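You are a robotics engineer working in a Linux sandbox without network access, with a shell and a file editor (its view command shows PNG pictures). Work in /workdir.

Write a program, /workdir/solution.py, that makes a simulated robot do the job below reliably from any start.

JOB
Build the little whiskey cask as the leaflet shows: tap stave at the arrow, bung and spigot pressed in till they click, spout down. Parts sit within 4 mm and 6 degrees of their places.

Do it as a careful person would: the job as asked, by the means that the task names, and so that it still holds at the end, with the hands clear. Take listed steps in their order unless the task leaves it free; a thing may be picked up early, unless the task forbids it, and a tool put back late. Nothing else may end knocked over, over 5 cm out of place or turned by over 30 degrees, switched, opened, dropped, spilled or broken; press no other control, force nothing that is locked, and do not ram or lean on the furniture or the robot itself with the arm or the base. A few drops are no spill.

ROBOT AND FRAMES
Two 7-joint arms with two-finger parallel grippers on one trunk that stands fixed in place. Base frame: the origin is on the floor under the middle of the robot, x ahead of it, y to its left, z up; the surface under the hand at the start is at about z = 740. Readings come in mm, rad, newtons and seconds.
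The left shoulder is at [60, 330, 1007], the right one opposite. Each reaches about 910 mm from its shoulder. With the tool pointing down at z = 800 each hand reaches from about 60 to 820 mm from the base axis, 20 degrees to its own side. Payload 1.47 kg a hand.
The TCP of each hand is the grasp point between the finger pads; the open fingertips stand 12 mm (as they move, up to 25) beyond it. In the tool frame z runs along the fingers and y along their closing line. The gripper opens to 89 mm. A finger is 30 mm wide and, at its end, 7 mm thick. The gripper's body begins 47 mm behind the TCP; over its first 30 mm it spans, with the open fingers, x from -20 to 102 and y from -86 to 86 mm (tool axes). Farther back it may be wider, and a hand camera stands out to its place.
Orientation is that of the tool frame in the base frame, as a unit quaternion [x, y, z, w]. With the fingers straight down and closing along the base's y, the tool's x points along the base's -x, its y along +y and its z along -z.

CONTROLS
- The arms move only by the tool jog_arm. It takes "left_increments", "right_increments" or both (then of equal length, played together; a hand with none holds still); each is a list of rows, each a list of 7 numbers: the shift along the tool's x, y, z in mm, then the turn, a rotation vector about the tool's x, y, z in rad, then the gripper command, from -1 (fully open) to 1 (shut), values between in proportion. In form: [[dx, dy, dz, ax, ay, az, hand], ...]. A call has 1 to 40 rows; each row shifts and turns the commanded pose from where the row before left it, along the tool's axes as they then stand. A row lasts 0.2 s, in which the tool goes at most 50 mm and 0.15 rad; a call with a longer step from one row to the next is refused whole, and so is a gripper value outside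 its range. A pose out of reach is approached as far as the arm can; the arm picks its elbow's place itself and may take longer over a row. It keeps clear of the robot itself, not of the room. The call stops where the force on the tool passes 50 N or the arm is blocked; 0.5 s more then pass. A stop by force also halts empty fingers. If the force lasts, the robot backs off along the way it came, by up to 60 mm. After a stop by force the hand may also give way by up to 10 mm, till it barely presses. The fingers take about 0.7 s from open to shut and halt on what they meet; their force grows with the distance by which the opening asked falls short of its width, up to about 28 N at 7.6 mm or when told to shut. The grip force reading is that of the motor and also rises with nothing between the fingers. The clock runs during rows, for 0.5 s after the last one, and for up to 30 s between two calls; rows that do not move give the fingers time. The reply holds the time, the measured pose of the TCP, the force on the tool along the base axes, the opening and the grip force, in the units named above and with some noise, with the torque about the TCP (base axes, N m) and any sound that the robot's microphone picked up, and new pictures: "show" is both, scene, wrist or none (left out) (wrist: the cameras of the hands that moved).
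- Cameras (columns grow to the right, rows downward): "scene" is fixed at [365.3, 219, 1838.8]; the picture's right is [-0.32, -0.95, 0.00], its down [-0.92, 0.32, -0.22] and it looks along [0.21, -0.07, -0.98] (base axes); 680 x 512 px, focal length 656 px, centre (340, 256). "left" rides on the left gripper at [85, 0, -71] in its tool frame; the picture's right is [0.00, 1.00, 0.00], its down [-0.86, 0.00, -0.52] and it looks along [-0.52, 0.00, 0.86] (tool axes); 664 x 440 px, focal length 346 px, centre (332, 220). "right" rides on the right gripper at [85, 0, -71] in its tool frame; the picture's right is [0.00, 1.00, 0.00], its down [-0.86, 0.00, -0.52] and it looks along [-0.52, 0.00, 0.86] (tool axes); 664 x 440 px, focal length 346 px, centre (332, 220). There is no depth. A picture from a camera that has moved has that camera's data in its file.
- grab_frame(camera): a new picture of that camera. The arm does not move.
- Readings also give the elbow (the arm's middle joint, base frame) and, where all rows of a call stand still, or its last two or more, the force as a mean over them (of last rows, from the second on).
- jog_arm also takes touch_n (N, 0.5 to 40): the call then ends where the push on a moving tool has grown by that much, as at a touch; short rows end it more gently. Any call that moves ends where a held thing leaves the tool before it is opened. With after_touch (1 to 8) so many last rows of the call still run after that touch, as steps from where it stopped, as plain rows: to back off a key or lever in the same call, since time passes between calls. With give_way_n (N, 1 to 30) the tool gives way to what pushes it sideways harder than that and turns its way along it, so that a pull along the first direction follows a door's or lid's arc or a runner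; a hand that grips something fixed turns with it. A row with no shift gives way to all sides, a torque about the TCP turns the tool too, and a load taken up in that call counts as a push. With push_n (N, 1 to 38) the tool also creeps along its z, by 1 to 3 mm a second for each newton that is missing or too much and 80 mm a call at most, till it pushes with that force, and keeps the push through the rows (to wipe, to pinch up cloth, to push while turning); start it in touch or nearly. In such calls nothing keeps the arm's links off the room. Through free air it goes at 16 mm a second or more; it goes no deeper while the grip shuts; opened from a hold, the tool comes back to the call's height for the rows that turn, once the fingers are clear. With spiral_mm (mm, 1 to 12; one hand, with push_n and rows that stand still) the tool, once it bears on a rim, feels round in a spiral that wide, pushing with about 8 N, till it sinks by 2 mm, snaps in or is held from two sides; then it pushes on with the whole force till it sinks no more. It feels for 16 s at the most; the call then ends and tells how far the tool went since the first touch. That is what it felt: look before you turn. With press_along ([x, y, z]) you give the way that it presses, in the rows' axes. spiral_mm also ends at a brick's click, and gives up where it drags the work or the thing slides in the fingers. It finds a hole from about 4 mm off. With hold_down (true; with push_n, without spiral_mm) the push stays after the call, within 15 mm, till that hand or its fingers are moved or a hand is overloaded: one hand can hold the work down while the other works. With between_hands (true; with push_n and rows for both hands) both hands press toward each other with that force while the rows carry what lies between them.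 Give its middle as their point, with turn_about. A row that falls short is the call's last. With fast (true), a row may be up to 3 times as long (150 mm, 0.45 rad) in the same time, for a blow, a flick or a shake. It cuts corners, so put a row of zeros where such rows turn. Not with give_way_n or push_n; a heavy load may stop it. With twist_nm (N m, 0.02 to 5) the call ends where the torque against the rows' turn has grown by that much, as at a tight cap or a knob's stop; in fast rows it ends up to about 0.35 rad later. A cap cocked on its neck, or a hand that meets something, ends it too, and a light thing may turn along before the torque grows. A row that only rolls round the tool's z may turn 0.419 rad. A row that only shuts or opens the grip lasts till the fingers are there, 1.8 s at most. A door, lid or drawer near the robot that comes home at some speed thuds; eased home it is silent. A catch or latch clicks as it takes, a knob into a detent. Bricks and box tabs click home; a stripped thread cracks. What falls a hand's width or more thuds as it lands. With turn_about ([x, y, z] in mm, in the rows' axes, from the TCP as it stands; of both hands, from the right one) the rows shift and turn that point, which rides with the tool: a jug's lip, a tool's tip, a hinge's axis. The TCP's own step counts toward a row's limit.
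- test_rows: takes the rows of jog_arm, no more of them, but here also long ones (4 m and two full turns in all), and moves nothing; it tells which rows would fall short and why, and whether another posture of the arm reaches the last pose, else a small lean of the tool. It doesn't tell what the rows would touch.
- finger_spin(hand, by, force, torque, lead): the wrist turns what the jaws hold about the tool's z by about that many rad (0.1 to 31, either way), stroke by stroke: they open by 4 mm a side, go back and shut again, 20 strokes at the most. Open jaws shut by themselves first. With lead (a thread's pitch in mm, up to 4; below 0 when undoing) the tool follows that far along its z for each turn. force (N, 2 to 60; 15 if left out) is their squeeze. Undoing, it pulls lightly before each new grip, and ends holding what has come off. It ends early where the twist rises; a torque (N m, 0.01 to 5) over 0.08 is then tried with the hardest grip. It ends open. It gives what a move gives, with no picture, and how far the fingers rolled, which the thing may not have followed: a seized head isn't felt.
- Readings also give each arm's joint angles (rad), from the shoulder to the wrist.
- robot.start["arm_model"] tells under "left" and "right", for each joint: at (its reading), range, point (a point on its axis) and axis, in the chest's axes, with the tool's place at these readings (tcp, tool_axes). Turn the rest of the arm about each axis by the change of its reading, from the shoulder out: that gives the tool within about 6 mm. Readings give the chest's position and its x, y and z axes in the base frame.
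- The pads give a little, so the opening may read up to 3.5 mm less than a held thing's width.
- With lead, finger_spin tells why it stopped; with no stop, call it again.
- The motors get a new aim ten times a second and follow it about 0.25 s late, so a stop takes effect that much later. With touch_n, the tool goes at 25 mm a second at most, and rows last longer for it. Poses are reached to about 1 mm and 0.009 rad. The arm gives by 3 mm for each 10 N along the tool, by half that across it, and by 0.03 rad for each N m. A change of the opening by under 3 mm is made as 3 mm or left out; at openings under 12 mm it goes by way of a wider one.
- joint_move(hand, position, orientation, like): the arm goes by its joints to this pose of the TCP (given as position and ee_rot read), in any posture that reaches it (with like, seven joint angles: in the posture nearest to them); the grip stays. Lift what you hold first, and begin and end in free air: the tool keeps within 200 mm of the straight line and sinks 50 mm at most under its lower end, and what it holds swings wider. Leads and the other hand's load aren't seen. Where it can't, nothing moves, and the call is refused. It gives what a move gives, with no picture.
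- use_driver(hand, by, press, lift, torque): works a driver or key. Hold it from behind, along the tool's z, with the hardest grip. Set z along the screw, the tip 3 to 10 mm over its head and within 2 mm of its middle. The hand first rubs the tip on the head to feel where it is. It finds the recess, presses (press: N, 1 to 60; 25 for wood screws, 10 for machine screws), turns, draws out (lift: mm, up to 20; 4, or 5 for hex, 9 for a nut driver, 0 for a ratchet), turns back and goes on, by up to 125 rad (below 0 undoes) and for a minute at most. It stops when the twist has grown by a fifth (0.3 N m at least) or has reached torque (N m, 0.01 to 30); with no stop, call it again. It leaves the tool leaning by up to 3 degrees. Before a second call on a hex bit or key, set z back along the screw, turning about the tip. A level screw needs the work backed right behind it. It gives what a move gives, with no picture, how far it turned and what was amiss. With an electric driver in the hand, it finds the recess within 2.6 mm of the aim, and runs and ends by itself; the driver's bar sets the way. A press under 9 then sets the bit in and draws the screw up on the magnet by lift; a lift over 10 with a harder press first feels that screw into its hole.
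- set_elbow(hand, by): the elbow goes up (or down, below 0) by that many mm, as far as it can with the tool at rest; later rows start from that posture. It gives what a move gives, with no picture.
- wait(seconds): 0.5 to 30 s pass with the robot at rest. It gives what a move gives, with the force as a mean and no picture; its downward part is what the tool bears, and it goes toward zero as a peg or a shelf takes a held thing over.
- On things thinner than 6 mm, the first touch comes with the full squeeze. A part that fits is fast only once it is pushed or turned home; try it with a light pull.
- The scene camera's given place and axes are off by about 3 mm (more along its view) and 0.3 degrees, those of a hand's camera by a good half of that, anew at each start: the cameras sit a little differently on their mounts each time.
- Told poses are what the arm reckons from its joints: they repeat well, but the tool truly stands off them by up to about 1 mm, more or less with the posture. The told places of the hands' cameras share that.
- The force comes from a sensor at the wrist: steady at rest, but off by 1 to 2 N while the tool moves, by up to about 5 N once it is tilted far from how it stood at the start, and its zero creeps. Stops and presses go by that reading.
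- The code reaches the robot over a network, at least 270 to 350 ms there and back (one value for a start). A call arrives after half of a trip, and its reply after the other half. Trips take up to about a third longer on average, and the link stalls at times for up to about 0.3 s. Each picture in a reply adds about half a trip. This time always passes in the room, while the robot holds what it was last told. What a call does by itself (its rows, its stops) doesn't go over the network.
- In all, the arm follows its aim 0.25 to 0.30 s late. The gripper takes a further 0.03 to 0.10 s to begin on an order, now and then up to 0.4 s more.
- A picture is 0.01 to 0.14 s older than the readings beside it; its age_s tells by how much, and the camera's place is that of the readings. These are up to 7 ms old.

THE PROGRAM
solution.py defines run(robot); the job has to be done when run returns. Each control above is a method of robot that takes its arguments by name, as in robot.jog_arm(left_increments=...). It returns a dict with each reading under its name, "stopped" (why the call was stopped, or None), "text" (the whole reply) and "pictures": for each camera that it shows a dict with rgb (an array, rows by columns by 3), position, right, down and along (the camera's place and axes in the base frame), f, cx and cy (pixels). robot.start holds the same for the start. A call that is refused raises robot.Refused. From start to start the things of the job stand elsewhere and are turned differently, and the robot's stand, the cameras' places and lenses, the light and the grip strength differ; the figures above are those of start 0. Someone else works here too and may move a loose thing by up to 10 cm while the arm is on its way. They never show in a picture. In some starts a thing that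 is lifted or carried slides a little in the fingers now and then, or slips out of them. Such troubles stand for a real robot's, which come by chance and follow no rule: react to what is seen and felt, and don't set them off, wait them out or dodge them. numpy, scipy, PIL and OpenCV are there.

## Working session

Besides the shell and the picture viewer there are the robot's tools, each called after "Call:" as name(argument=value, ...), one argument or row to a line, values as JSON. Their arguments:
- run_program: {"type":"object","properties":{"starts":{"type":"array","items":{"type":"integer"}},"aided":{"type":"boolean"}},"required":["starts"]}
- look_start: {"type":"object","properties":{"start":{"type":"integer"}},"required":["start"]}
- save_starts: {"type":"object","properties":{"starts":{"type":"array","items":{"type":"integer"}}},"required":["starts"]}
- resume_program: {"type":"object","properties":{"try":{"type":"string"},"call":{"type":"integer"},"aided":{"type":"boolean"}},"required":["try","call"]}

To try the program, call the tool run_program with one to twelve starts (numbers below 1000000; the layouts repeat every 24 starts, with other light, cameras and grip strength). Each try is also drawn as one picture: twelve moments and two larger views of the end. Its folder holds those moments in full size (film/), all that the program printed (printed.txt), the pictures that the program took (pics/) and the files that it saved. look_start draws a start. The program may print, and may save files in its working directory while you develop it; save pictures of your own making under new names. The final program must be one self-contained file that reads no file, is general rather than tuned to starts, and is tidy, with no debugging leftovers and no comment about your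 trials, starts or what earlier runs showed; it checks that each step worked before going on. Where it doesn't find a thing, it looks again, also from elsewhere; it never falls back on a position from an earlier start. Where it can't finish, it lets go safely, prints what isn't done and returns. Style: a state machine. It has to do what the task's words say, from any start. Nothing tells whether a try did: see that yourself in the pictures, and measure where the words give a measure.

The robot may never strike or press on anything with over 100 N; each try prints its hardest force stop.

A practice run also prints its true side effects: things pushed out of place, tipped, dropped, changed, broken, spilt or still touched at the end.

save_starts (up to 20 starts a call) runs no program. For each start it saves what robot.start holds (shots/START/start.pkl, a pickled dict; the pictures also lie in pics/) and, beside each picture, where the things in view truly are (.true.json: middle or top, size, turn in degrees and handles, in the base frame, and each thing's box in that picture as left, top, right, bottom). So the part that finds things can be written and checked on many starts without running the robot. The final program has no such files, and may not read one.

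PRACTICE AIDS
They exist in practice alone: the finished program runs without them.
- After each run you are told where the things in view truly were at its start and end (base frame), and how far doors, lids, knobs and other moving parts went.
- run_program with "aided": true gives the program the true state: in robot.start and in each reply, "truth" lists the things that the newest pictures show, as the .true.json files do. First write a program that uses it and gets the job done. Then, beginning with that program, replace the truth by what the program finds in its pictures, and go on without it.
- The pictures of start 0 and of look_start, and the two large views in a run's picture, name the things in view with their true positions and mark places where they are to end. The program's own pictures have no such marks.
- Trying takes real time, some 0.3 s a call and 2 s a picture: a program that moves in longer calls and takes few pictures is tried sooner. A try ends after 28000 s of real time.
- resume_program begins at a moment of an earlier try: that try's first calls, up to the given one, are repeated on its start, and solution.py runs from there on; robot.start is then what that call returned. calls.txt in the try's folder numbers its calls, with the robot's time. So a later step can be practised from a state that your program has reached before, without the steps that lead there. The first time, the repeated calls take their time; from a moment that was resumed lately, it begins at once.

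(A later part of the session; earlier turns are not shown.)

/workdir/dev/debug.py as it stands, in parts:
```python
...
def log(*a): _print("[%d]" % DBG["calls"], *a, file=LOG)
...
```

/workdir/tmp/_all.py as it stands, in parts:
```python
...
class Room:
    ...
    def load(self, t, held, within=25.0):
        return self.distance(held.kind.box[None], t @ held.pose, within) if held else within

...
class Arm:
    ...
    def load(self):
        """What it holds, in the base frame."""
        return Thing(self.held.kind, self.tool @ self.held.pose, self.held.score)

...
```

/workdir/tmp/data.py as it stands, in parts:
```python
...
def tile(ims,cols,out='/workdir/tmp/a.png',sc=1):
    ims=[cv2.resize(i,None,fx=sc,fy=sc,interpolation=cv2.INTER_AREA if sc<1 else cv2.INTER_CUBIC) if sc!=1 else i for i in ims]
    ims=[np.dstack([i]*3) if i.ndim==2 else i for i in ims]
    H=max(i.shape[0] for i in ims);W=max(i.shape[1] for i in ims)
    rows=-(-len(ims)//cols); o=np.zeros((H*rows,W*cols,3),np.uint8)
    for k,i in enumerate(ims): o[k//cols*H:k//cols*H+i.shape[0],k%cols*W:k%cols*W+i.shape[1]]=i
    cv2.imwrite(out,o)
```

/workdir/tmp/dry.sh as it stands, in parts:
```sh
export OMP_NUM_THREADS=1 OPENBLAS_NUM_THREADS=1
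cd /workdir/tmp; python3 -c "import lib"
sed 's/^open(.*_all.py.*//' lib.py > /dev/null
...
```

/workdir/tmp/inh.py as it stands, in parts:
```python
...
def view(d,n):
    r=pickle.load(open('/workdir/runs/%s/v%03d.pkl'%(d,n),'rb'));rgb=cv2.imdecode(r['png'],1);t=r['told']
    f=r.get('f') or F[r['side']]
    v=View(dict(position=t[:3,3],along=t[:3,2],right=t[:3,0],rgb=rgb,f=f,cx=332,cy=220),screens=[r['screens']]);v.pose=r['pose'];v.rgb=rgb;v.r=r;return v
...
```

Call:
run_program(
  starts=[216,225,227,231],
)

```text
start 216: the program ran to its end; ended at 344 s after 188 calls; force stops 0; side effects: none; picture: runs/014_start216/film.png
truly, at the start (base frame, mm): cask stand middle [509.0, 125.0, 761.0], turned -91.0 degrees; tap stave middle [542.0, 460.0, 808.0], turned -101.0 degrees; oak stave middle [531.0, 389.0, 808.0], turned -100.0 degrees; oak stave middle [509.0, 321.0, 808.0], turned -100.0 degrees; oak stave middle [688.0, 483.0, 749.0], turned -99.0 degrees; oak stave middle [593.0, 482.0, 754.0], turned 163.0 degrees; oak stave middle [541.0, 308.0, 799.0], turned -119.0 degrees; oak stave middle [900.0, 415.0, 748.0], turned -165.0 degrees; oak stave middle [808.0, 397.0, 748.0], turned 172.0 degrees; iron hoop middle [528.0, -62.0, 746.0], turned 90.0 degrees; copper hoop middle [708.0, -57.0, 746.0], turned -86.0 degrees; brass hoop middle [516.0, -211.0, 746.0], turned 112.0 degrees; cask head middle [774.0, -216.0, 754.0], turned 81.0 degrees; bung middle [763.0, 63.0, 752.0], turned 91.0 degrees; brass spigot middle [676.0, 107.0, 773.0], turned -86.0 degrees; stave holder middle [612.0, 374.0, 750.0], turned -100.0 degrees
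truly, at the end (base frame, mm): cask stand middle [509.0, 125.0, 761.0], turned -91.0 degrees; tap stave middle [469.0, 125.0, 826.0], turned -92.0 degrees; oak stave middle [484.0, 89.0, 826.0], turned -47.0 degrees; oak stave middle [509.0, 321.0, 808.0], turned -100.0 degrees; oak stave middle [689.0, 485.0, 823.0], turned -100.0 degrees; oak stave middle [521.0, 74.0, 826.0], turned -1.0 degrees; oak stave middle [541.0, 308.0, 799.0], turned -119.0 degrees; oak stave middle [900.0, 415.0, 748.0], turned -165.0 degrees; oak stave middle [808.0, 397.0, 748.0], turned 172.0 degrees; iron hoop middle [528.0, -62.0, 746.0], turned 90.0 degrees; copper hoop middle [708.0, -57.0, 746.0], turned -86.0 degrees; brass hoop middle [516.0, -211.0, 746.0], turned 112.0 degrees; cask head middle [774.0, -216.0, 754.0], turned 81.0 degrees; bung middle [763.0, 63.0, 752.0], turned 91.0 degrees; brass spigot middle [676.0, 107.0, 773.0], turned -86.0 degrees; stave holder middle [612.0, 374.0, 750.0], turned -100.0 degrees
take: the oak stave can't be made out in the hand
set_down: joint_move was refused: it found no way there; nothing moved
set_down: joint_move was refused: it found no way there; nothing moved
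unload: joint_move was refused: it found no way there; nothing moved
END recover built 3 calls 188

start 225: the program ran to its end; ended at 874 s after 536 calls; force stops 0; side effects: cask stave is still touched; picture: runs/014_start225/film.png
truly, at the start (base frame, mm): cask stand middle [560.0, 58.0, 761.0], turned -98.0 degrees; tap stave middle [566.0, 357.0, 808.0], turned -90.0 degrees; oak stave middle [370.0, 273.0, 748.0], turned 38.0 degrees; oak stave middle [545.0, 251.0, 762.0], turned 98.0 degrees; oak stave middle [623.0, 461.0, 748.0], turned 23.0 degrees; oak stave middle [648.0, 285.0, 808.0], turned -90.0 degrees; oak stave middle [618.0, 232.0, 808.0], turned 18.0 degrees; oak stave middle [844.0, 440.0, 748.0], turned -103.0 degrees; oak stave middle [761.0, 302.0, 761.0], turned 95.0 degrees; iron hoop middle [522.0, -104.0, 746.0], turned -89.0 degrees; copper hoop middle [731.0, -74.0, 746.0], turned -95.0 degrees; brass hoop middle [538.0, -262.0, 746.0], turned -171.0 degrees; cask head middle [830.0, -235.0, 754.0], turned -80.0 degrees; bung middle [805.0, 38.0, 752.0], turned -18.0 degrees; brass spigot middle [738.0, 111.0, 773.0], turned -95.0 degrees
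truly, at the end (base frame, mm): cask stand middle [560.0, 58.0, 761.0], turned -98.0 degrees; tap stave middle [520.0, 62.0, 826.0], turned -98.0 degrees; oak stave middle [566.0, 4.0, 826.0], turned -8.0 degrees; oak stave middle [582.0, 106.0, 826.0], turned 172.0 degrees; oak stave middle [624.0, 47.0, 826.0], turned 80.0 degrees; oak stave middle [603.0, 14.0, 826.0], turned 36.0 degrees; oak stave middle [531.0, 24.0, 826.0], turned -53.0 degrees; oak stave middle [615.0, 85.0, 826.0], turned 126.0 degrees; oak stave middle [417.0, 260.0, 893.0], turned -150.0 degrees; iron hoop middle [522.0, -104.0, 746.0], turned -89.0 degrees; copper hoop middle [731.0, -74.0, 746.0], turned -95.0 degrees; brass hoop middle [538.0, -262.0, 746.0], turned -171.0 degrees; cask head middle [830.0, -235.0, 754.0], turned -80.0 degrees; bung middle [805.0, 38.0, 752.0], turned -18.0 degrees; brass spigot middle [738.0, 111.0, 773.0], turned -95.0 degrees; stave holder middle [650.0, 285.0, 750.0], turned -90.0 degrees
set_stave: the stave doesn't go into the groove
take: the oak stave can't be made out in the hand
set_down: the oak stave slipped out of the left hand
take: the oak stave isn't between the fingers as it should be
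set_down: joint_move was refused: it found no way there; nothing moved
set_down: joint_move was refused: it found no way there; nothing moved
unload: joint_move was refused: it found no way there; nothing moved
END recover built 7 calls 536

start 227: the program ran to its end; ended at 503 s after 277 calls; force stops 0; side effects: none; picture: runs/014_start227/film.png
truly, at the start (base frame, mm): cask stand middle [557.0, 153.0, 761.0], turned -87.0 degrees; tap stave middle [557.0, 458.0, 808.0], turned -90.0 degrees; oak stave middle [452.0, 347.0, 802.0], turned -87.0 degrees; oak stave middle [635.0, 379.0, 768.0], turned -33.0 degrees; oak stave middle [600.0, 476.0, 803.0], turned 91.0 degrees; oak stave middle [654.0, 519.0, 749.0], turned -128.0 degrees; oak stave middle [714.0, 245.0, 748.0], turned -89.0 degrees; oak stave middle [728.0, 457.0, 808.0], turned -90.0 degrees; oak stave middle [777.0, 347.0, 748.0], turned -179.0 degrees; iron hoop middle [580.0, 0.0, 746.0], turned -90.0 degrees; copper hoop middle [729.0, 11.0, 746.0], turned -102.0 degrees; brass hoop middle [480.0, -161.0, 746.0], turned 140.0 degrees; cask head middle [798.0, -182.0, 754.0], turned -78.0 degrees; bung middle [806.0, 140.0, 751.0], turned -21.0 degrees; brass spigot middle [762.0, 174.0, 773.0], turned -102.0 degrees; finial middle [570.0, -305.0, 759.0], turned -90.0 degrees
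truly, at the end (base frame, mm): cask stand middle [557.0, 153.0, 761.0], turned -87.0 degrees; tap stave middle [516.0, 151.0, 826.0], turned -87.0 degrees; oak stave middle [511.0, 223.0, 760.0], turned -36.0 degrees; oak stave middle [446.0, 193.0, 750.0], turned 4.0 degrees; oak stave middle [534.0, 116.0, 826.0], turned -43.0 degrees; oak stave middle [654.0, 519.0, 749.0], turned -128.0 degrees; oak stave middle [714.0, 245.0, 748.0], turned -89.0 degrees; oak stave middle [571.0, 102.0, 826.0], turned 3.0 degrees; oak stave middle [777.0, 347.0, 748.0], turned -179.0 degrees; iron hoop middle [580.0, 0.0, 746.0], turned -90.0 degrees; copper hoop middle [729.0, 11.0, 746.0], turned -102.0 degrees; brass hoop middle [480.0, -161.0, 746.0], turned 140.0 degrees; cask head middle [798.0, -182.0, 754.0], turned -78.0 degrees; bung middle [806.0, 140.0, 751.0], turned -21.0 degrees; brass spigot middle [762.0, 174.0, 773.0], turned -102.0 degrees; finial middle [570.0, -375.0, 759.0], turned -90.0 degrees
set_stave: the oak stave slipped out of the left hand
take: the oak stave can't be made out in the hand
set_down: the oak stave didn't stay as it was set down
take: the oak stave slipped out of the left hand
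END recover built 3 calls 277

start 231: the program ran to its end; ended at 1277 s after 772 calls; force stops 0; side effects: none; picture: runs/014_start231/film.png
truly, at the start (base frame, mm): cask stand middle [489.0, 132.0, 761.0], turned 91.0 degrees; tap stave middle [566.0, 407.0, 808.0], turned -90.0 degrees; oak stave middle [568.0, 335.0, 808.0], turned -90.0 degrees; oak stave middle [444.0, 291.0, 748.0], turned 155.0 degrees; oak stave middle [643.0, 497.0, 748.0], turned 89.0 degrees; oak stave middle [648.0, 335.0, 808.0], turned -90.0 degrees; oak stave middle [664.0, 202.0, 748.0], turned -107.0 degrees; oak stave middle [713.0, 506.0, 802.0], turned -90.0 degrees; oak stave middle [779.0, 375.0, 748.0], turned -9.0 degrees; iron hoop middle [513.0, -39.0, 746.0], turned -107.0 degrees; copper hoop middle [718.0, -55.0, 746.0], turned -90.0 degrees; brass hoop middle [489.0, -206.0, 746.0], turned 155.0 degrees; cask head middle [766.0, -238.0, 754.0], turned -169.0 degrees; bung middle [745.0, 81.0, 752.0], turned 102.0 degrees; brass spigot middle [660.0, 105.0, 773.0], turned -87.0 degrees; tap holder middle [660.0, 79.0, 753.0], turned -87.0 degrees
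truly, at the end (base frame, mm): cask stand middle [489.0, 132.0, 761.0], turned 91.0 degrees; oak stave middle [475.0, 183.0, 826.0], turned -179.0 degrees; oak stave middle [425.0, 132.0, 826.0], turned -90.0 degrees; oak stave middle [440.0, 95.0, 826.0], turned -45.0 degrees; oak stave middle [512.0, 169.0, 826.0], turned 137.0 degrees; oak stave middle [440.0, 168.0, 826.0], turned -134.0 degrees; iron hoop middle [477.0, 131.0, 840.0], turned -27.0 degrees; copper hoop middle [476.0, 131.0, 860.0], turned -87.0 degrees; brass hoop middle [476.0, 132.0, 881.0], turned -136.0 degrees; cask head middle [476.0, 131.0, 896.0], turned -64.0 degrees; bung middle [745.0, 81.0, 752.0], turned 102.0 degrees; brass spigot middle [660.0, 105.0, 773.0], turned -87.0 degrees; tap holder middle [660.0, 79.0, 753.0], turned -87.0 degrees; stave holder middle [649.0, 335.0, 750.0], turned -90.0 degrees
take: the oak stave can't be made out in the hand
set_down: joint_move was refused: it found no way there; nothing moved
set_stave: the stave doesn't go into the groove
set_stave: the stave doesn't go into the groove
take: the oak stave slipped out of the left hand
take: the oak stave isn't between the fingers as it should be
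set_head: the head doesn't go into the cask
END choose built 12 calls 772
```

```bash
cd /workdir && cat > tmp/lg.sh <<'EOF'
# lg.sh RUN FROM TO [all]
f=/workdir/runs/$1/log.txt
awk -v a=$2 -v b=$3 -v all=$4 '{n=substr($1,2,length($1)-2)+0} n>=a && n<=b && (all!="" || $0 !~ /^\[[0-9]*\]    [lr] j/ || $0 ~ /STOP [^t]/) && $0 !~ /STATE (approach|take|choose)/' $f | sed 's/  */ /g; s/\[ /[/g; s/ \]/]/g' | cut -c1-${W:-170}
EOF
bash tmp/lg.sh 014_start216 0 999 | tail -62
```

```text
[48] load 0.68 [-1.6 -0.2 -0.3 0.1 -0.5 0.4]
[48] STATE set_stave built 0 real 148
[55] load 0.64 [0.2 -0.3 -0.3 0.4 0.5 0.5]
[57] feel left 0.3
[59] load 0.66 [0.3 -0.1 0.2 0.3 -0.3 -0.6]
[59] sighted True [-0.4 -0.2 -0. -0. 0. -0.1]
[63] feel left 0.8
[64] feel left 0.8
[68] refit tap stave True 0.59 [470.8 124.1 826.4] tilt 0.3 [0.7 -2.6 0.3 0.2 -0.6 0.4]
[68] CONFIRM 0 tap stave [2.3 0.4] [0.1 2.3 -0.1 -0. 0.3 0.4]
[73] refit oak stave True 0.70 [532.2 389. 807.7] tilt 0.2 [0. -0.5 -0.9 0.3 -0.1 0.7]
[73] TAKE left oak stave [532. 389. 808.] tilt 0 cost 1.8 final 1 width 11.6 open 27.6 at [-2. -2.7 60.4] way [0. 0. -1.] down 0
[77] feel left -0.7
[80] load 0.65 [-1.5 -0.2 -0.1 0.1 0.1 0.5]
[80] STATE set_stave built 1 real 191
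[88] load 0.71 [-0. -0.2 -1.4 0.3 0. 0.2]
[90] feel left 0.8
[92] load 0.68 [0.1 -0.2 0.2 0.2 0.4 0.1]
[92] sighted True [-0.2 -0.4 0. -0. -0. 0.]
[95] feel left 0.4
[96] feel left 1.3
[100] refit oak stave True 0.71 [488.2 87.9 825.7] tilt 0.3 [2.3 -1.3 -0.9 0.1 -0.5 0.7]
[100] CONFIRM 1 oak stave [2.6 0.9] [-1.4 2.1 -0.8 0. 0.2 0.9]
[105] refit oak stave True 0.68 [594. 482.6 753.4] tilt 89.4 [-0.1 0.3 -0.7 0.9 0.5 -0.1]
[105] recheck oak stave True [689. 484. 748.] [0.2 -0.1 -1.2 -0.8 0.1 -0.1]
[105] TAKE left oak stave [594. 483. 753.] tilt 89 cost 5.7 final 0 width 40.9 open 56.9 at [0. -21.2 49.4] way [0. 0.87 -0.5] down 30
[110] feel left -0.5
[113] load 0.00 [0. 0. 0. 0. 0. 0.]
[113] PRINT take: the oak stave can't be made out in the hand
[113] STATE recover built 2 real 246
[114] STATE set_down built 2 real 247
[120] load 0.64 [-2.1 -0.5 -0.2 0. -0.4 1.]
[124] load 0.63 [-0.1 -0.1 0.1 -0.1 0.1 0.1]
[126] feel left 0.4
[130] refit oak stave True 0.62 [361.6 301.5 801.7] tilt 0.7 [1.6 0.7 -0.5 0.4 0.1 -0.5]
[136] refit oak stave True 0.76 [362. 300.4 802.1] tilt 0.2 [0.4 -1.1 0.4 -0.8 -0.2 0.3]
[136] TAKE left oak stave [362. 300. 802.] tilt 0 cost 1.8 final 1 width 11.6 open 27.6 at [-2. -2.7 60.4] way [0. 0. -1.] down 0
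[141] feel left 0.6
[144] load 0.67 [-3. 0.2 0.3 -0.2 -0.4 -0.8]
[144] STATE set_stave built 2 real 285
[152] load 0.74 [0.2 0.2 -0.9 -0.3 0.1 -0.1]
[156] feel left 0.4
[158] load 0.68 [-0.1 0.1 0.6 0. 0.3 -0.2]
[158] sighted True [-0.5 -0.7 -0. -0. 0. 0.2]
[162] feel left 0.4
[163] feel left 1.1
[167] refit oak stave True 0.66 [522.3 74.2 825.7] tilt 0.1 [0.3 1. -0.7 0.1 -0. -0.1]
[167] CONFIRM 2 oak stave [1. 0.1] [0.4 0.3 -0.8 0.1 -0.1 -0.]
[172] refit oak stave True 0.70 [689.3 485. 748.2] tilt 89.5 [0.4 1. -0. 2. -0.6 -0.1]
[175] refit oak stave True 0.70 [689.7 485.1 748.2] tilt 89.5 [0.3 0.1 -0. -0.2 0.1 -0.1]
[175] TAKE left oak stave [690. 485. 748.] tilt 90 cost 6.9 final 0 width 40.4 open 49.4 at [0. -26. 24.] way [0. 0.71 -0.71] down 45
[180] feel left -0.5
[183] load 0.58 [-1.1 -0.3 -1. -1.4 0.2 -1.5]
[183] STATE set_down built 3 real 355
[185] PRINT set_down: joint_move was refused: it found no way there; nothing moved
[185] STATE recover built 3 real 357
[185] STATE set_down built 3 real 357
[187] PRINT set_down: joint_move was refused: it found no way there; nothing moved
[187] STATE recover built 3 real 359
[187] STATE unload built 3 real 359
[188] PRINT unload: joint_move was refused: it found no way there; nothing moved
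[188] END recover built 3 real 360
```

```bash
cd /workdir && cat > tmp/mo.py <<'EOF'
import sys,glob,cv2,numpy as np
run=sys.argv[1];ims=[]
for a in sys.argv[2:]:
    f=glob.glob('/workdir/runs/%s/d%03d_*.jpg'%(run,int(a)))
    if f: im=cv2.imread(f[0]);ims+=[im[:,k:k+560] for k in range(0,im.shape[1],560)]
    else: import pickle;ims.append(cv2.resize((255*(cv2.imdecode(pickle.load(open('/workdir/runs/%s/v%03d.pkl'%(run,int(a)),'rb'))['png'],1)[...,::-1]/255.)**.7).astype(np.uint8),(560,371)))
    cv2.putText(ims[-1],a,(5,20),0,.7,(255,255,255),2)
sys.path.insert(0,'/workdir/tmp');from data import tile
tile([np.ascontiguousarray(i) for i in ims],3,sc=0.85)
EOF
python3 tmp/mo.py 014_start216 100 113 68 183; grep -n "^\[18[3-8]\]" runs/014_start216/log.txt | cut -c1-200; tail -5 runs/014_start216/calls.txt | cut -c1-400
```

```text
231:[183] load 0.58 [-1.1 -0.3 -1.  -1.4  0.2 -1.5]
232:[183] STATE set_down built 3 real 355
233:[185] PRINT set_down: joint_move was refused: it found no way there; nothing moved
234:[185] STATE recover built 3 real 357
235:[185] STATE set_down built 3 real 357
236:[187] PRINT set_down: joint_move was refused: it found no way there; nothing moved
237:[187] STATE recover built 3 real 359
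238:[187] STATE unload built 3 real 359
239:[188] PRINT unload: joint_move was refused: it found no way there; nothing moved
240:[188] END recover built 3 real 360
181 337.8 s jog_arm
182 339.9 s jog_arm
183 340.2 s grab_frame
184 340.9 s grab_frame
185 342.1 s grab_frame
```

View /workdir/tmp/a.png

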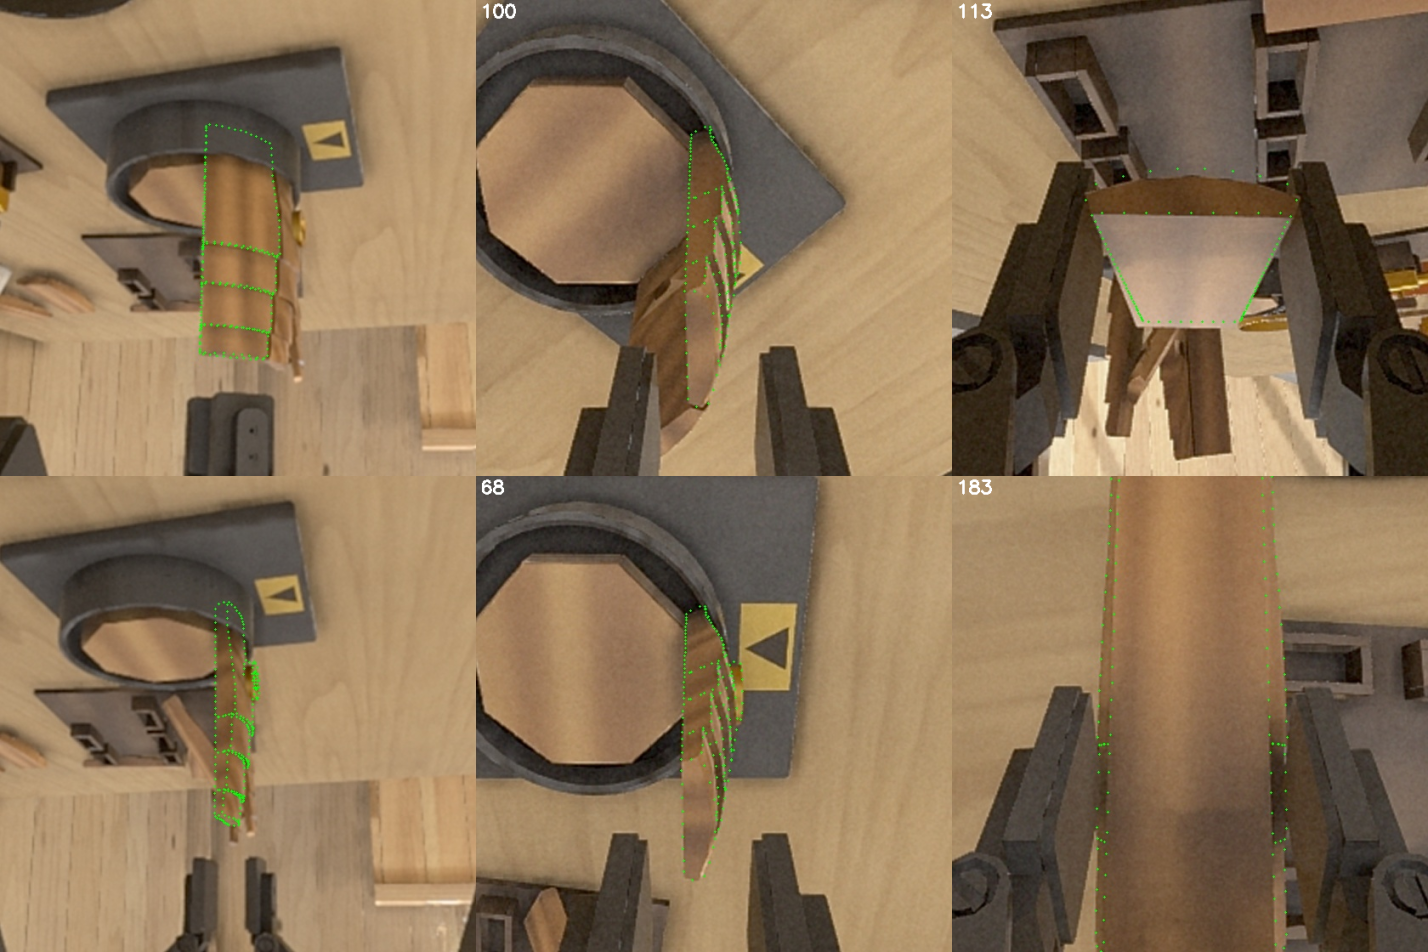

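```bash
cd /workdir && grep -h "camera" runs/014_start*/log.txt | sed 's/  */ /g'; W=150 bash tmp/lg.sh 014_start225 38 999 | grep -v "refit oak\|STATE set\|feel left -\|feel left 0\|recheck\|\]  *[a-z ]* 0\.[0-9]* \[[0-9. -]*\] tilt" | tail -62
```

```text
[30] camera left [ 0.3 -1.5 -3.2 -1.7 0.3 -1.5] told [-1.2 -0.1 0.7 -0. -0. -0. ] stand [523.52 125.67 739.99] 179.1583776305869
[37] camera right [-0. 1.4 1.2 0.3 1.3 0.8] told [ 0.6 -0.7 0.7 -0.1 -0.1 0. ] stand [522.37 124.44 739.99] 179.01489752875509
[29] camera left [-1.2 -1.3 -3.2 -1.3 -3.6 0.4] told [-0.4 -0.9 0.8 0. 0. 0. ] stand [573.83 55.41 740. ] 172.19336004696683
[36] camera right [-0.5 1.2 -1.6 0.8 0.2 -0.9] told [ 0.6 0.1 1. 0. -0. 0.1] stand [572.88 55.71 740. ] 171.97191928239337
[29] camera left [-0.1 -0.3 -1. -0.8 3.1 1.6] told [-0.1 1.2 0.8 -0.1 -0.1 0. ] stand [570.64 154.98 740. ] -176.5405047941513
[36] camera right [ 1.3 -2.5 -2.1 -1.1 -0.1 1.4] told [-0.5 0.2 0.5 -0.1 -0. -0. ] stand [570.09 153.97 740. ] -176.40232698744757
[30] camera left [-1.5 -0.6 2.7 -1.4 -1. -1.6] told [0.9 0.7 0.8 0.1 0.1 0.1] stand [474.98 131.92 740. ] 0.6027574337852655
[37] camera right [ 0.7 -1.7 -1.8 -0.5 2.8 2.4] told [-0.2 0.6 0.8 0.1 0. 0. ] stand [475.3 131.51 740. ] 0.6257172287841278
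[203] STATE survey built 3 real 389
[226] missing [] strays 0
[230] TAKE left oak stave [648. 286. 809.] tilt 0 cost 1.8 final 1 width 11.6 open 27.6 at [-2. -2.7 60.4] way [0. 0. -1.] down 0
[237] load 0.63 [-1.6 -0.3 0.7 0.3 0.2 0.2]
[242] load 0.68 [-0.4 -0.3 -0.1 0.3 0.3 0.1]
[248] load 0.65 [1. -0.2 -0.6 0.3 -0.2 0.1]
[248] sighted True [-0.1 -0.3 0. 0. -0. -0.2]
[253] feel left 1.1
[257] CONFIRM 3 oak stave [1.2 1.7] [-0.2 -0.1 -1.1 -1.7 0.5 -0.]
[263] TAKE left oak stave [624. 461. 748.] tilt 90 cost 4.7 final 0 width 45.3 open 61.3 at [0. 21.9 7.5] way [0. -0.87 -0.5] down 30
[272] load 0.42 [0.3 -0.1 -0.3 -0.2 0.3 0.3]
[277] load 0.65 [-0.5 0.1 -0.9 -2.2 -0.1 1.3]
[280] load 0.57 [-0.2 0. 0.2 -0.2 -0. 0.1]
[292] TAKE left oak stave [382. 318. 803.] tilt 0 cost 1.7 final 1 width 11.6 open 27.6 at [-2. -2.7 60.4] way [0. 0. -1.] down 0
[299] load 0.59 [-3.2 -0.3 5.7 1. 0.4 -1.2]
[303] load 0.69 [2.6 -0.5 -5. 0. -0.6 1.9]
[309] load 0.67 [-0. -0.3 0.4 0.3 0.1 0.1]
[309] sighted True [0.3 -0.3 0.1 0. -0. -0.5]
[318] CONFIRM 4 oak stave [1.8 0.6] [-0.8 1.2 -1.1 -0.1 -0.2 -0.6]
[329] TAKE left oak stave [844. 440. 746.] tilt 89 cost 4.9 final 0 width 41.1 open 57.1 at [0. -22.6 39.2] way [0. 0.87 -0.5] down 29
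[336] load 0.53 [-0.1 -0.6 -0.4 0.9 0.8 -1.]
[341] load 0.65 [-0.1 -0.2 -0.4 -0. 0.7 -0.1]
[345] load 0.66 [0. -0.1 -0.1 -0.1 0.1 -0.1]
[348] l jog_ 4 T [380.1 297.5 841.7] w 41.2 F [-1.5 0.5 -0.5] t 589.9 STOP stopped in row 4 (left hand): the force on the tool changed by as much as w
[348] feel left 2.0
[357] TAKE left oak stave [379. 319. 802.] tilt 0 cost 1.5 final 1 width 11.6 open 27.6 at [-2. -2.7 60.4] way [0. 0. -1.] down 0
[364] load 0.66 [-1.6 0. 0.6 0.1 -0.2 -0.9]
[368] load 0.70 [0.7 -0. -0.1 -0.2 0.2 0.4]
[372] load 0.57 [-0.1 0.1 -0.6 -0.1 -0.4 -0.3]
[372] sighted True [0.2 0.3 0. -0. -0. -0.1]
[377] feel left 1.3
[381] CONFIRM 5 oak stave [1.2 3.6] [-0.2 0.7 -0.9 -0.3 -1.7 3.2]
[387] TAKE left oak stave [431. 238. 748.] tilt 89 cost 4.8 final 0 width 39.1 open 55.1 at [0. -23.7 60.8] way [0. 0.87 -0.5] down 30
[393] PRINT take: the oak stave isn't between the fingers as it should be
[393] STATE recover built 6 real 675
[394] STATE survey built 6 real 676
[419] missing [] strays 0
[423] TAKE left oak stave [463. 192. 748.] tilt 89 cost 4.9 final 0 width 39.1 open 55.1 at [0. -23.7 60.8] way [0. 0.87 -0.5] down 30
[432] load 0.51 [13.9 -0.5 14.1 -0.2 17.5 0.5]
[438] load 0.70 [-15.8 -0.6 -12.9 0.5 -18. 0.9]
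[441] load 0.72 [0. -0.2 -0.1 -0.5 -0.1 0.2]
[455] TAKE left oak stave [420. 258. 802.] tilt 0 cost 1.5 final 1 width 11.6 open 27.6 at [-2. -2.7 60.4] way [0. 0. -1.] down 0
[464] load 0.66 [-1.3 -0. -0.1 0.1 -0.3 -0.8]
[468] load 0.68 [0.8 0. 0.3 -0.2 0.3 0.4]
[473] load 0.62 [-0.1 0.1 -0.2 -0.2 -0.5 0.2]
[473] sighted True [0.2 0.6 -0. 0. -0. 0.2]
[482] CONFIRM 6 oak stave [1.8 0.3] [-1.1 0.3 -1.4 -0.1 0.1 -0.3]
[488] TAKE left oak stave [762. 302. 761.] tilt 111 cost 8.6 final 0 width 43.2 open 59.2 at [0. -19.1 18.3] way [0. 0.77 0.64] down 20
[497] load 0.39 [-0.7 -0.3 -0.2 -0.7 0.9 0.5]
[502] load 0.59 [-0.3 -0.2 0.1 -0.4 0.1 -0.2]
[507] load 0.60 [-0.1 -0.1 -0.2 -0.3 0.2 -0.1]
[510] l jog_ 4 T [410.6 277.4 768.5] w 43.2 F [-0.7 0.4 -0.2] t 841.5 STOP stopped in row 4 (left hand): the force on the tool changed by as much as w
[510] feel left 1.5
[522] TAKE left oak stave [420. 259. 746.] tilt 89 cost 5.4 final 0 width 39.0 open 55.0 at [0. -25.6 63.6] way [0. 0.71 -0.71] down 45
[530] load 0.52 [-0.7 0.2 -1.1 -0.8 -0.1 -0.2]
[533] PRINT set_down: joint_move was refused: it found no way there; nothing moved
[533] STATE recover built 7 real 876
[535] PRINT set_down: joint_move was refused: it found no way there; nothing moved
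[535] STATE recover built 7 real 878
[535] STATE unload built 7 real 878
[536] PRINT unload: joint_move was refused: it found no way there; nothing moved
[536] END recover built 7 real 878
```

```bash
cd /workdir; wc -l src/*.py; ls runs | tail -20; cat dev/conf.txt
```

```text
   105 src/00_head.py
   111 src/10_shapes.py
   234 src/20_view.py
   329 src/30_find.py
   229 src/40_arm.py
   247 src/50_move.py
   297 src/60_grasp.py
   268 src/70_bench.py
   148 src/75_plan.py
   329 src/80_job.py
  2297 total
009_start119
009_start120
009_start121
009_start122
009_start123
010_start0
010_start1
010_start2
010_start3
011_start0
011_start1
012_start0
013_start216
013_start217
013_start218
013_start219
014_start216
014_start225
014_start227
014_start231
dict(built=12, troubles=3)
```

```bash
cd /workdir; cat src/00_head.py src/10_shapes.py
```

```text
"""Builds the little whiskey cask: staves, hoops, head, bung and spigot, in the leaflet's order.

Lengths are in mm, angles in rad, poses are 4 x 4 matrices in the robot's base frame.
"""
import functools
import heapq
import itertools

import cv2
import numpy as np
from scipy import ndimage
from scipy.linalg import block_diag
from scipy.spatial import cKDTree
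from scipy.spatial.transform import Rotation

TABLE = 740.0
X, Y, Z = np.eye(3)
SAME = np.eye(4)


# ---------------------------------------------------------------- geometry

def unit(v):
    v = np.asarray(v, float)
    return v / (np.linalg.norm(v, axis=-1, keepdims=True) + 1e-12)


def norm(v):
    return np.linalg.norm(v, axis=-1)


def rad(degrees):
    return np.radians(degrees)


def about(axis, angle):
    """Rotation matrices about the x (0), y (1) or z (2) axis."""
    angle = np.asarray(angle, float)
    m = np.zeros(angle.shape + (3, 3))
    i, j = (axis + 1) % 3, (axis + 2) % 3
    m[..., axis, axis] = 1
    m[..., i, i] = m[..., j, j] = np.cos(angle)
    m[..., j, i] = np.sin(angle)
    m[..., i, j] = -np.sin(angle)
    return m


def pose(p=(0, 0, 0), r=None):
    t = np.eye(4)
    t[:3, 3] = p
    if r is not None:
        t[:3, :3] = r
    return t


def turn(axis, angle):
    return pose(r=about(axis, angle))


def frame(z, x):
    """The rotation with this z axis, and its x axis as near to x as can be."""
    z = unit(z)
    x = unit(x - z * np.sum(x * z, axis=-1, keepdims=True))
    return np.stack([x, np.cross(z, x), z], axis=-1)


def inv(t):
    return pose(-t[:3, :3].T @ t[:3, 3], t[:3, :3].T)


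def apply(t, points):
    return np.asarray(points, float) @ t[:3, :3].T + t[:3, 3]


def shifted(t, by):
    return pose(t[:3, 3] + by, t[:3, :3])


def nudged(t, step):
    """The pose shifted by step[:3] and turned about its own origin by step[3:], in base axes."""
    return pose(t[:3, 3] + step[:3], Rotation.from_rotvec(step[3:]).as_matrix() @ t[:3, :3])


def offset(a, b):
    """The step that nudges pose a into pose b."""
    return np.r_[b[:3, 3] - a[:3, 3], Rotation.from_matrix(b[:3, :3] @ a[:3, :3].T).as_rotvec()]


def apart(a, b):
    """Distance and angle between two poses."""
    step = offset(a, b)
    return norm(step[:3]), norm(step[3:])


def heading(angle):
    return np.stack([np.cos(angle), np.sin(angle), np.zeros_like(angle)], axis=-1)


def bearing(v):
    return np.arctan2(v[..., 1], v[..., 0])


def grid(*axes):
    return np.stack(np.meshgrid(*axes, indexing="ij"), axis=-1).reshape(-1, len(axes)).astype(float)


# ---------------------------------------------------------------- shapes of the parts

class Shape:
    """A surface of stacked outlines, with sample points on the edges that can show in a picture."""

    def __init__(self, *solids, spacing=5.0):
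        edges, quads = [], []
        for rings in solids:
            rings = np.asarray(rings, float)
            caps = np.broadcast_to(rings[[0, -1]].mean(1, keepdims=True), rings[[0, -1]].shape)
            hollow = np.allclose(rings[0], rings[-1])
            full = np.concatenate([rings[-2:-1], rings] if hollow else [caps[:1], rings, caps[1:]])
            ahead = np.roll(full, -1, axis=1)
            quad = np.stack([full[:-1], ahead[:-1], ahead[1:], full[1:]], axis=2)
            normal = unit(np.cross(quad[:, :, 2] - quad[:, :, 0], quad[:, :, 3] - quad[:, :, 1]))
            middle = quad.mean(2)
            quads.append(quad[int(hollow):].reshape(-1, 4, 3))
            for i, j in np.ndindex(len(full) - 2, full.shape[1]):
                edges.append((full[i + 1, j], ahead[i + 1, j], normal[i, j], normal[i + 1, j], middle[i + 1, j]))
                if hollow or i < len(full) - 3:
                    edges.append((full[i + 1, j], full[i + 2, j], normal[i + 1, j - 1], normal[i + 1, j],
                                  middle[i + 1, j]))
        a, b, n1, n2, beside = np.array(edges).transpose(1, 0, 2)
        bent = np.sum(n1 * n2, axis=1) < 0.9999
        count = np.maximum(1, np.round(norm(b - a) / spacing)).astype(int) * bent
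        k = np.repeat(np.arange(len(a)), count)
        share = np.concatenate([(np.arange(n) + 0.5) / max(n, 1) for n in count])
        self.points = a[k] + (b - a)[k] * share[:, None]
        self.tangents = unit(b - a)[k]
        self.weights = np.minimum(1, norm(b - a)[k] / count[k] / spacing)
        self.normals = np.stack([n1[k], n2[k]])
        self.sharp = np.sum(n1 * n2, axis=1)[k] < 0.75
        self.convex = np.sum((beside - a) * n1, axis=1)[k] < 0
        self.quads = np.concatenate(quads)
        self.corners = np.unique(self.quads.reshape(-1, 3).round(2), axis=0)

    def placed(self, t):
        return apply(t, self.quads)


def block(x, y, z):
    return [[(x[0], y[0], h), (x[1], y[0], h), (x[1], y[1], h), (x[0], y[1], h)] for h in z]


def rounded(x, y, z, r):
    """A block with edges of radius r."""
    quarter = np.linspace(0, np.pi / 2, 4)
    around = heading((quarter + np.arange(4)[:, None] * np.pi / 2).ravel())
    core = np.repeat([(x[1] - r, y[1] - r, 0), (x[0] + r, y[1] - r, 0), (x[0] + r, y[0] + r, 0), (x[1] - r, y[0] + r, 0)], 4, 0)
    slopes = np.maximum(quarter, 0.15)
    levels = [(np.sin(a), z[0] + r - r * np.cos(a)) for a in slopes]
    levels += [(np.sin(a), z[1] - r + r * np.cos(a)) for a in slopes[::-1]]
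    return np.array([core + around * r * out + Z * height for out, height in levels])


def lathe(profile, sides=32):
    """A round solid from (radius, height) pairs; a profile that closes on itself makes a ring."""
    around = heading((np.arange(sides) + 0.5) * 2 * np.pi / sides)
    return np.array([around * radius + Z * height for radius, height in profile])


def stave_rings():
    """A stave about its middle: x across it, y out of the cask, z from its foot to its top."""
    profile = [(0, 11.7), (17.4, 12.1), (50.4, 17), (69.3, 17.2), (69.3, 14.8), (89.8, 14.2), (89.8, 11.9),
               (111, 11.2), (111, 9.4), (125, 8.4)]
    arc = heading(np.pi / 2 + np.linspace(-1, 1, 5) * np.pi / 8)
    inner = [(-17.4, APOTHEM, 0), (17.4, APOTHEM, 0)]
    return np.array([np.r_[inner, arc * (APOTHEM + thick)] + (0, -APOTHEM - 8.5, z - 62.5) for z, thick in profile])


def socket(x, y):
    return np.array(block((x - 11, x + 11), (y - 26, y + 26), (6, 21)) + block((x - 7.3, x + 7.3), (y - 22.3, y + 22.3), (21, 6)))


def hoop_rings(radius, sides=40):
    return lathe([(radius, 0), (radius, 12.6), (radius - 2.5, 12.6), (radius - 2.5, 0), (radius, 0)], sides)


def ring(radius, height, count):
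    return heading(np.arange(count) * 2 * np.pi / count) * radius + Z * height


APOTHEM = 42.0
GROOVE_FLOOR, RIM = 24.0, 42.0
BOSS = pose((0, 11.5, -20.5), frame(Y, Z))  # the face of the tap stave's boss, z pointing out of it
STAVE = Shape(stave_rings(), spacing=4)
TAP_STAVE = Shape(stave_rings(), apply(BOSS, lathe([(11, -5), (11, 0), (5.5, 0), (4.7, -1.5)], 16)), spacing=4)

# The stand about the middle of its ring, x toward the arrow.
STAND = Shape(block((-69, 94), (-69, 69), (0, 11)),
              lathe([(59.7, 11), (59.7, 41.4), (57.3, 41.4), (55.3, 39.4), (55.3, GROOVE_FLOOR)], 40),
              lathe([(45.9, GROOVE_FLOOR), (45.9, 41.6)], 8))
SOCKETS = [(x, y) for x in (-80, 0, 80) for y in (-72, 0, 72) if (x, y) != (80, -72)]
RACK = Shape(block((-100, 100), (-106, 106), (0, 6)), *(socket(x, y) for x, y in SOCKETS), spacing=7)
HOLDER = Shape(block((-29.5, 29.5), (-49.5, 49.5), (0, 5)), lathe([(13.9, 5), (13.9, 22), (8.5, 22), (8.5, 5)], 20) - 28 * Y,
               block((-21, 7.5), (15.5, 19.3), (5, 27)), block((-21, 7.5), (30.4, 34.2), (5, 27)), spacing=4)
HEAD = Shape(lathe([(38, 0), (38, 8), (52.4, 8), (52.4, 14), (15.9, 14), (15.9, 28.3), (8.6, 28.3), (7.8, 26.5), (7.8, 14)]),
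             spacing=4)
# The bung about its shoulder, cap up; the spigot about the root of its shank, which points along x.
BUNG = Shape(lathe([(5.9, -14), (7.6, -10), (7.6, 0), (11.7, 0), (11.7, 13.2), (9, 15)], 16), spacing=2.5)
SPIGOT = Shape(rounded((-27, 0), (-7.8, 7.8), (-7.6, 7.6), 2), rounded((-26.3, -4.5), (-3, 3), (14, 21.5), 2),
               apply(turn(1, np.pi / 2), lathe([(4.4, 0), (4.4, 15.5), (3.2, 17.4)], 12)),
               lathe([(2.5, 7.6), (2.5, 14)], 10) - 15.4 * X, lathe([(4.3, -23), (4.3, -7.6)], 10) - 21.4 * X, spacing=2.5)
LEAFLET = Shape([block((-96, -95), (-210, 210), [4])[0], block((54, 55), (-210, 210), [262])[0]], spacing=10)
# The ends of the open fingers in the tool's frame: a pad and a plate on each side.
FINGERS = Shape(*(block((-half, half), span, (-27, tip - 1)) + block((1 - half, half - 1), span, [tip])
                  for half, inner, outer, tip in ((14.5, 44.35, 46.55, 11.15), (15.5, 46.55, 51.7, 11.7))
                  for span in ((inner, outer), (-outer, -inner))), spacing=2.5)
```

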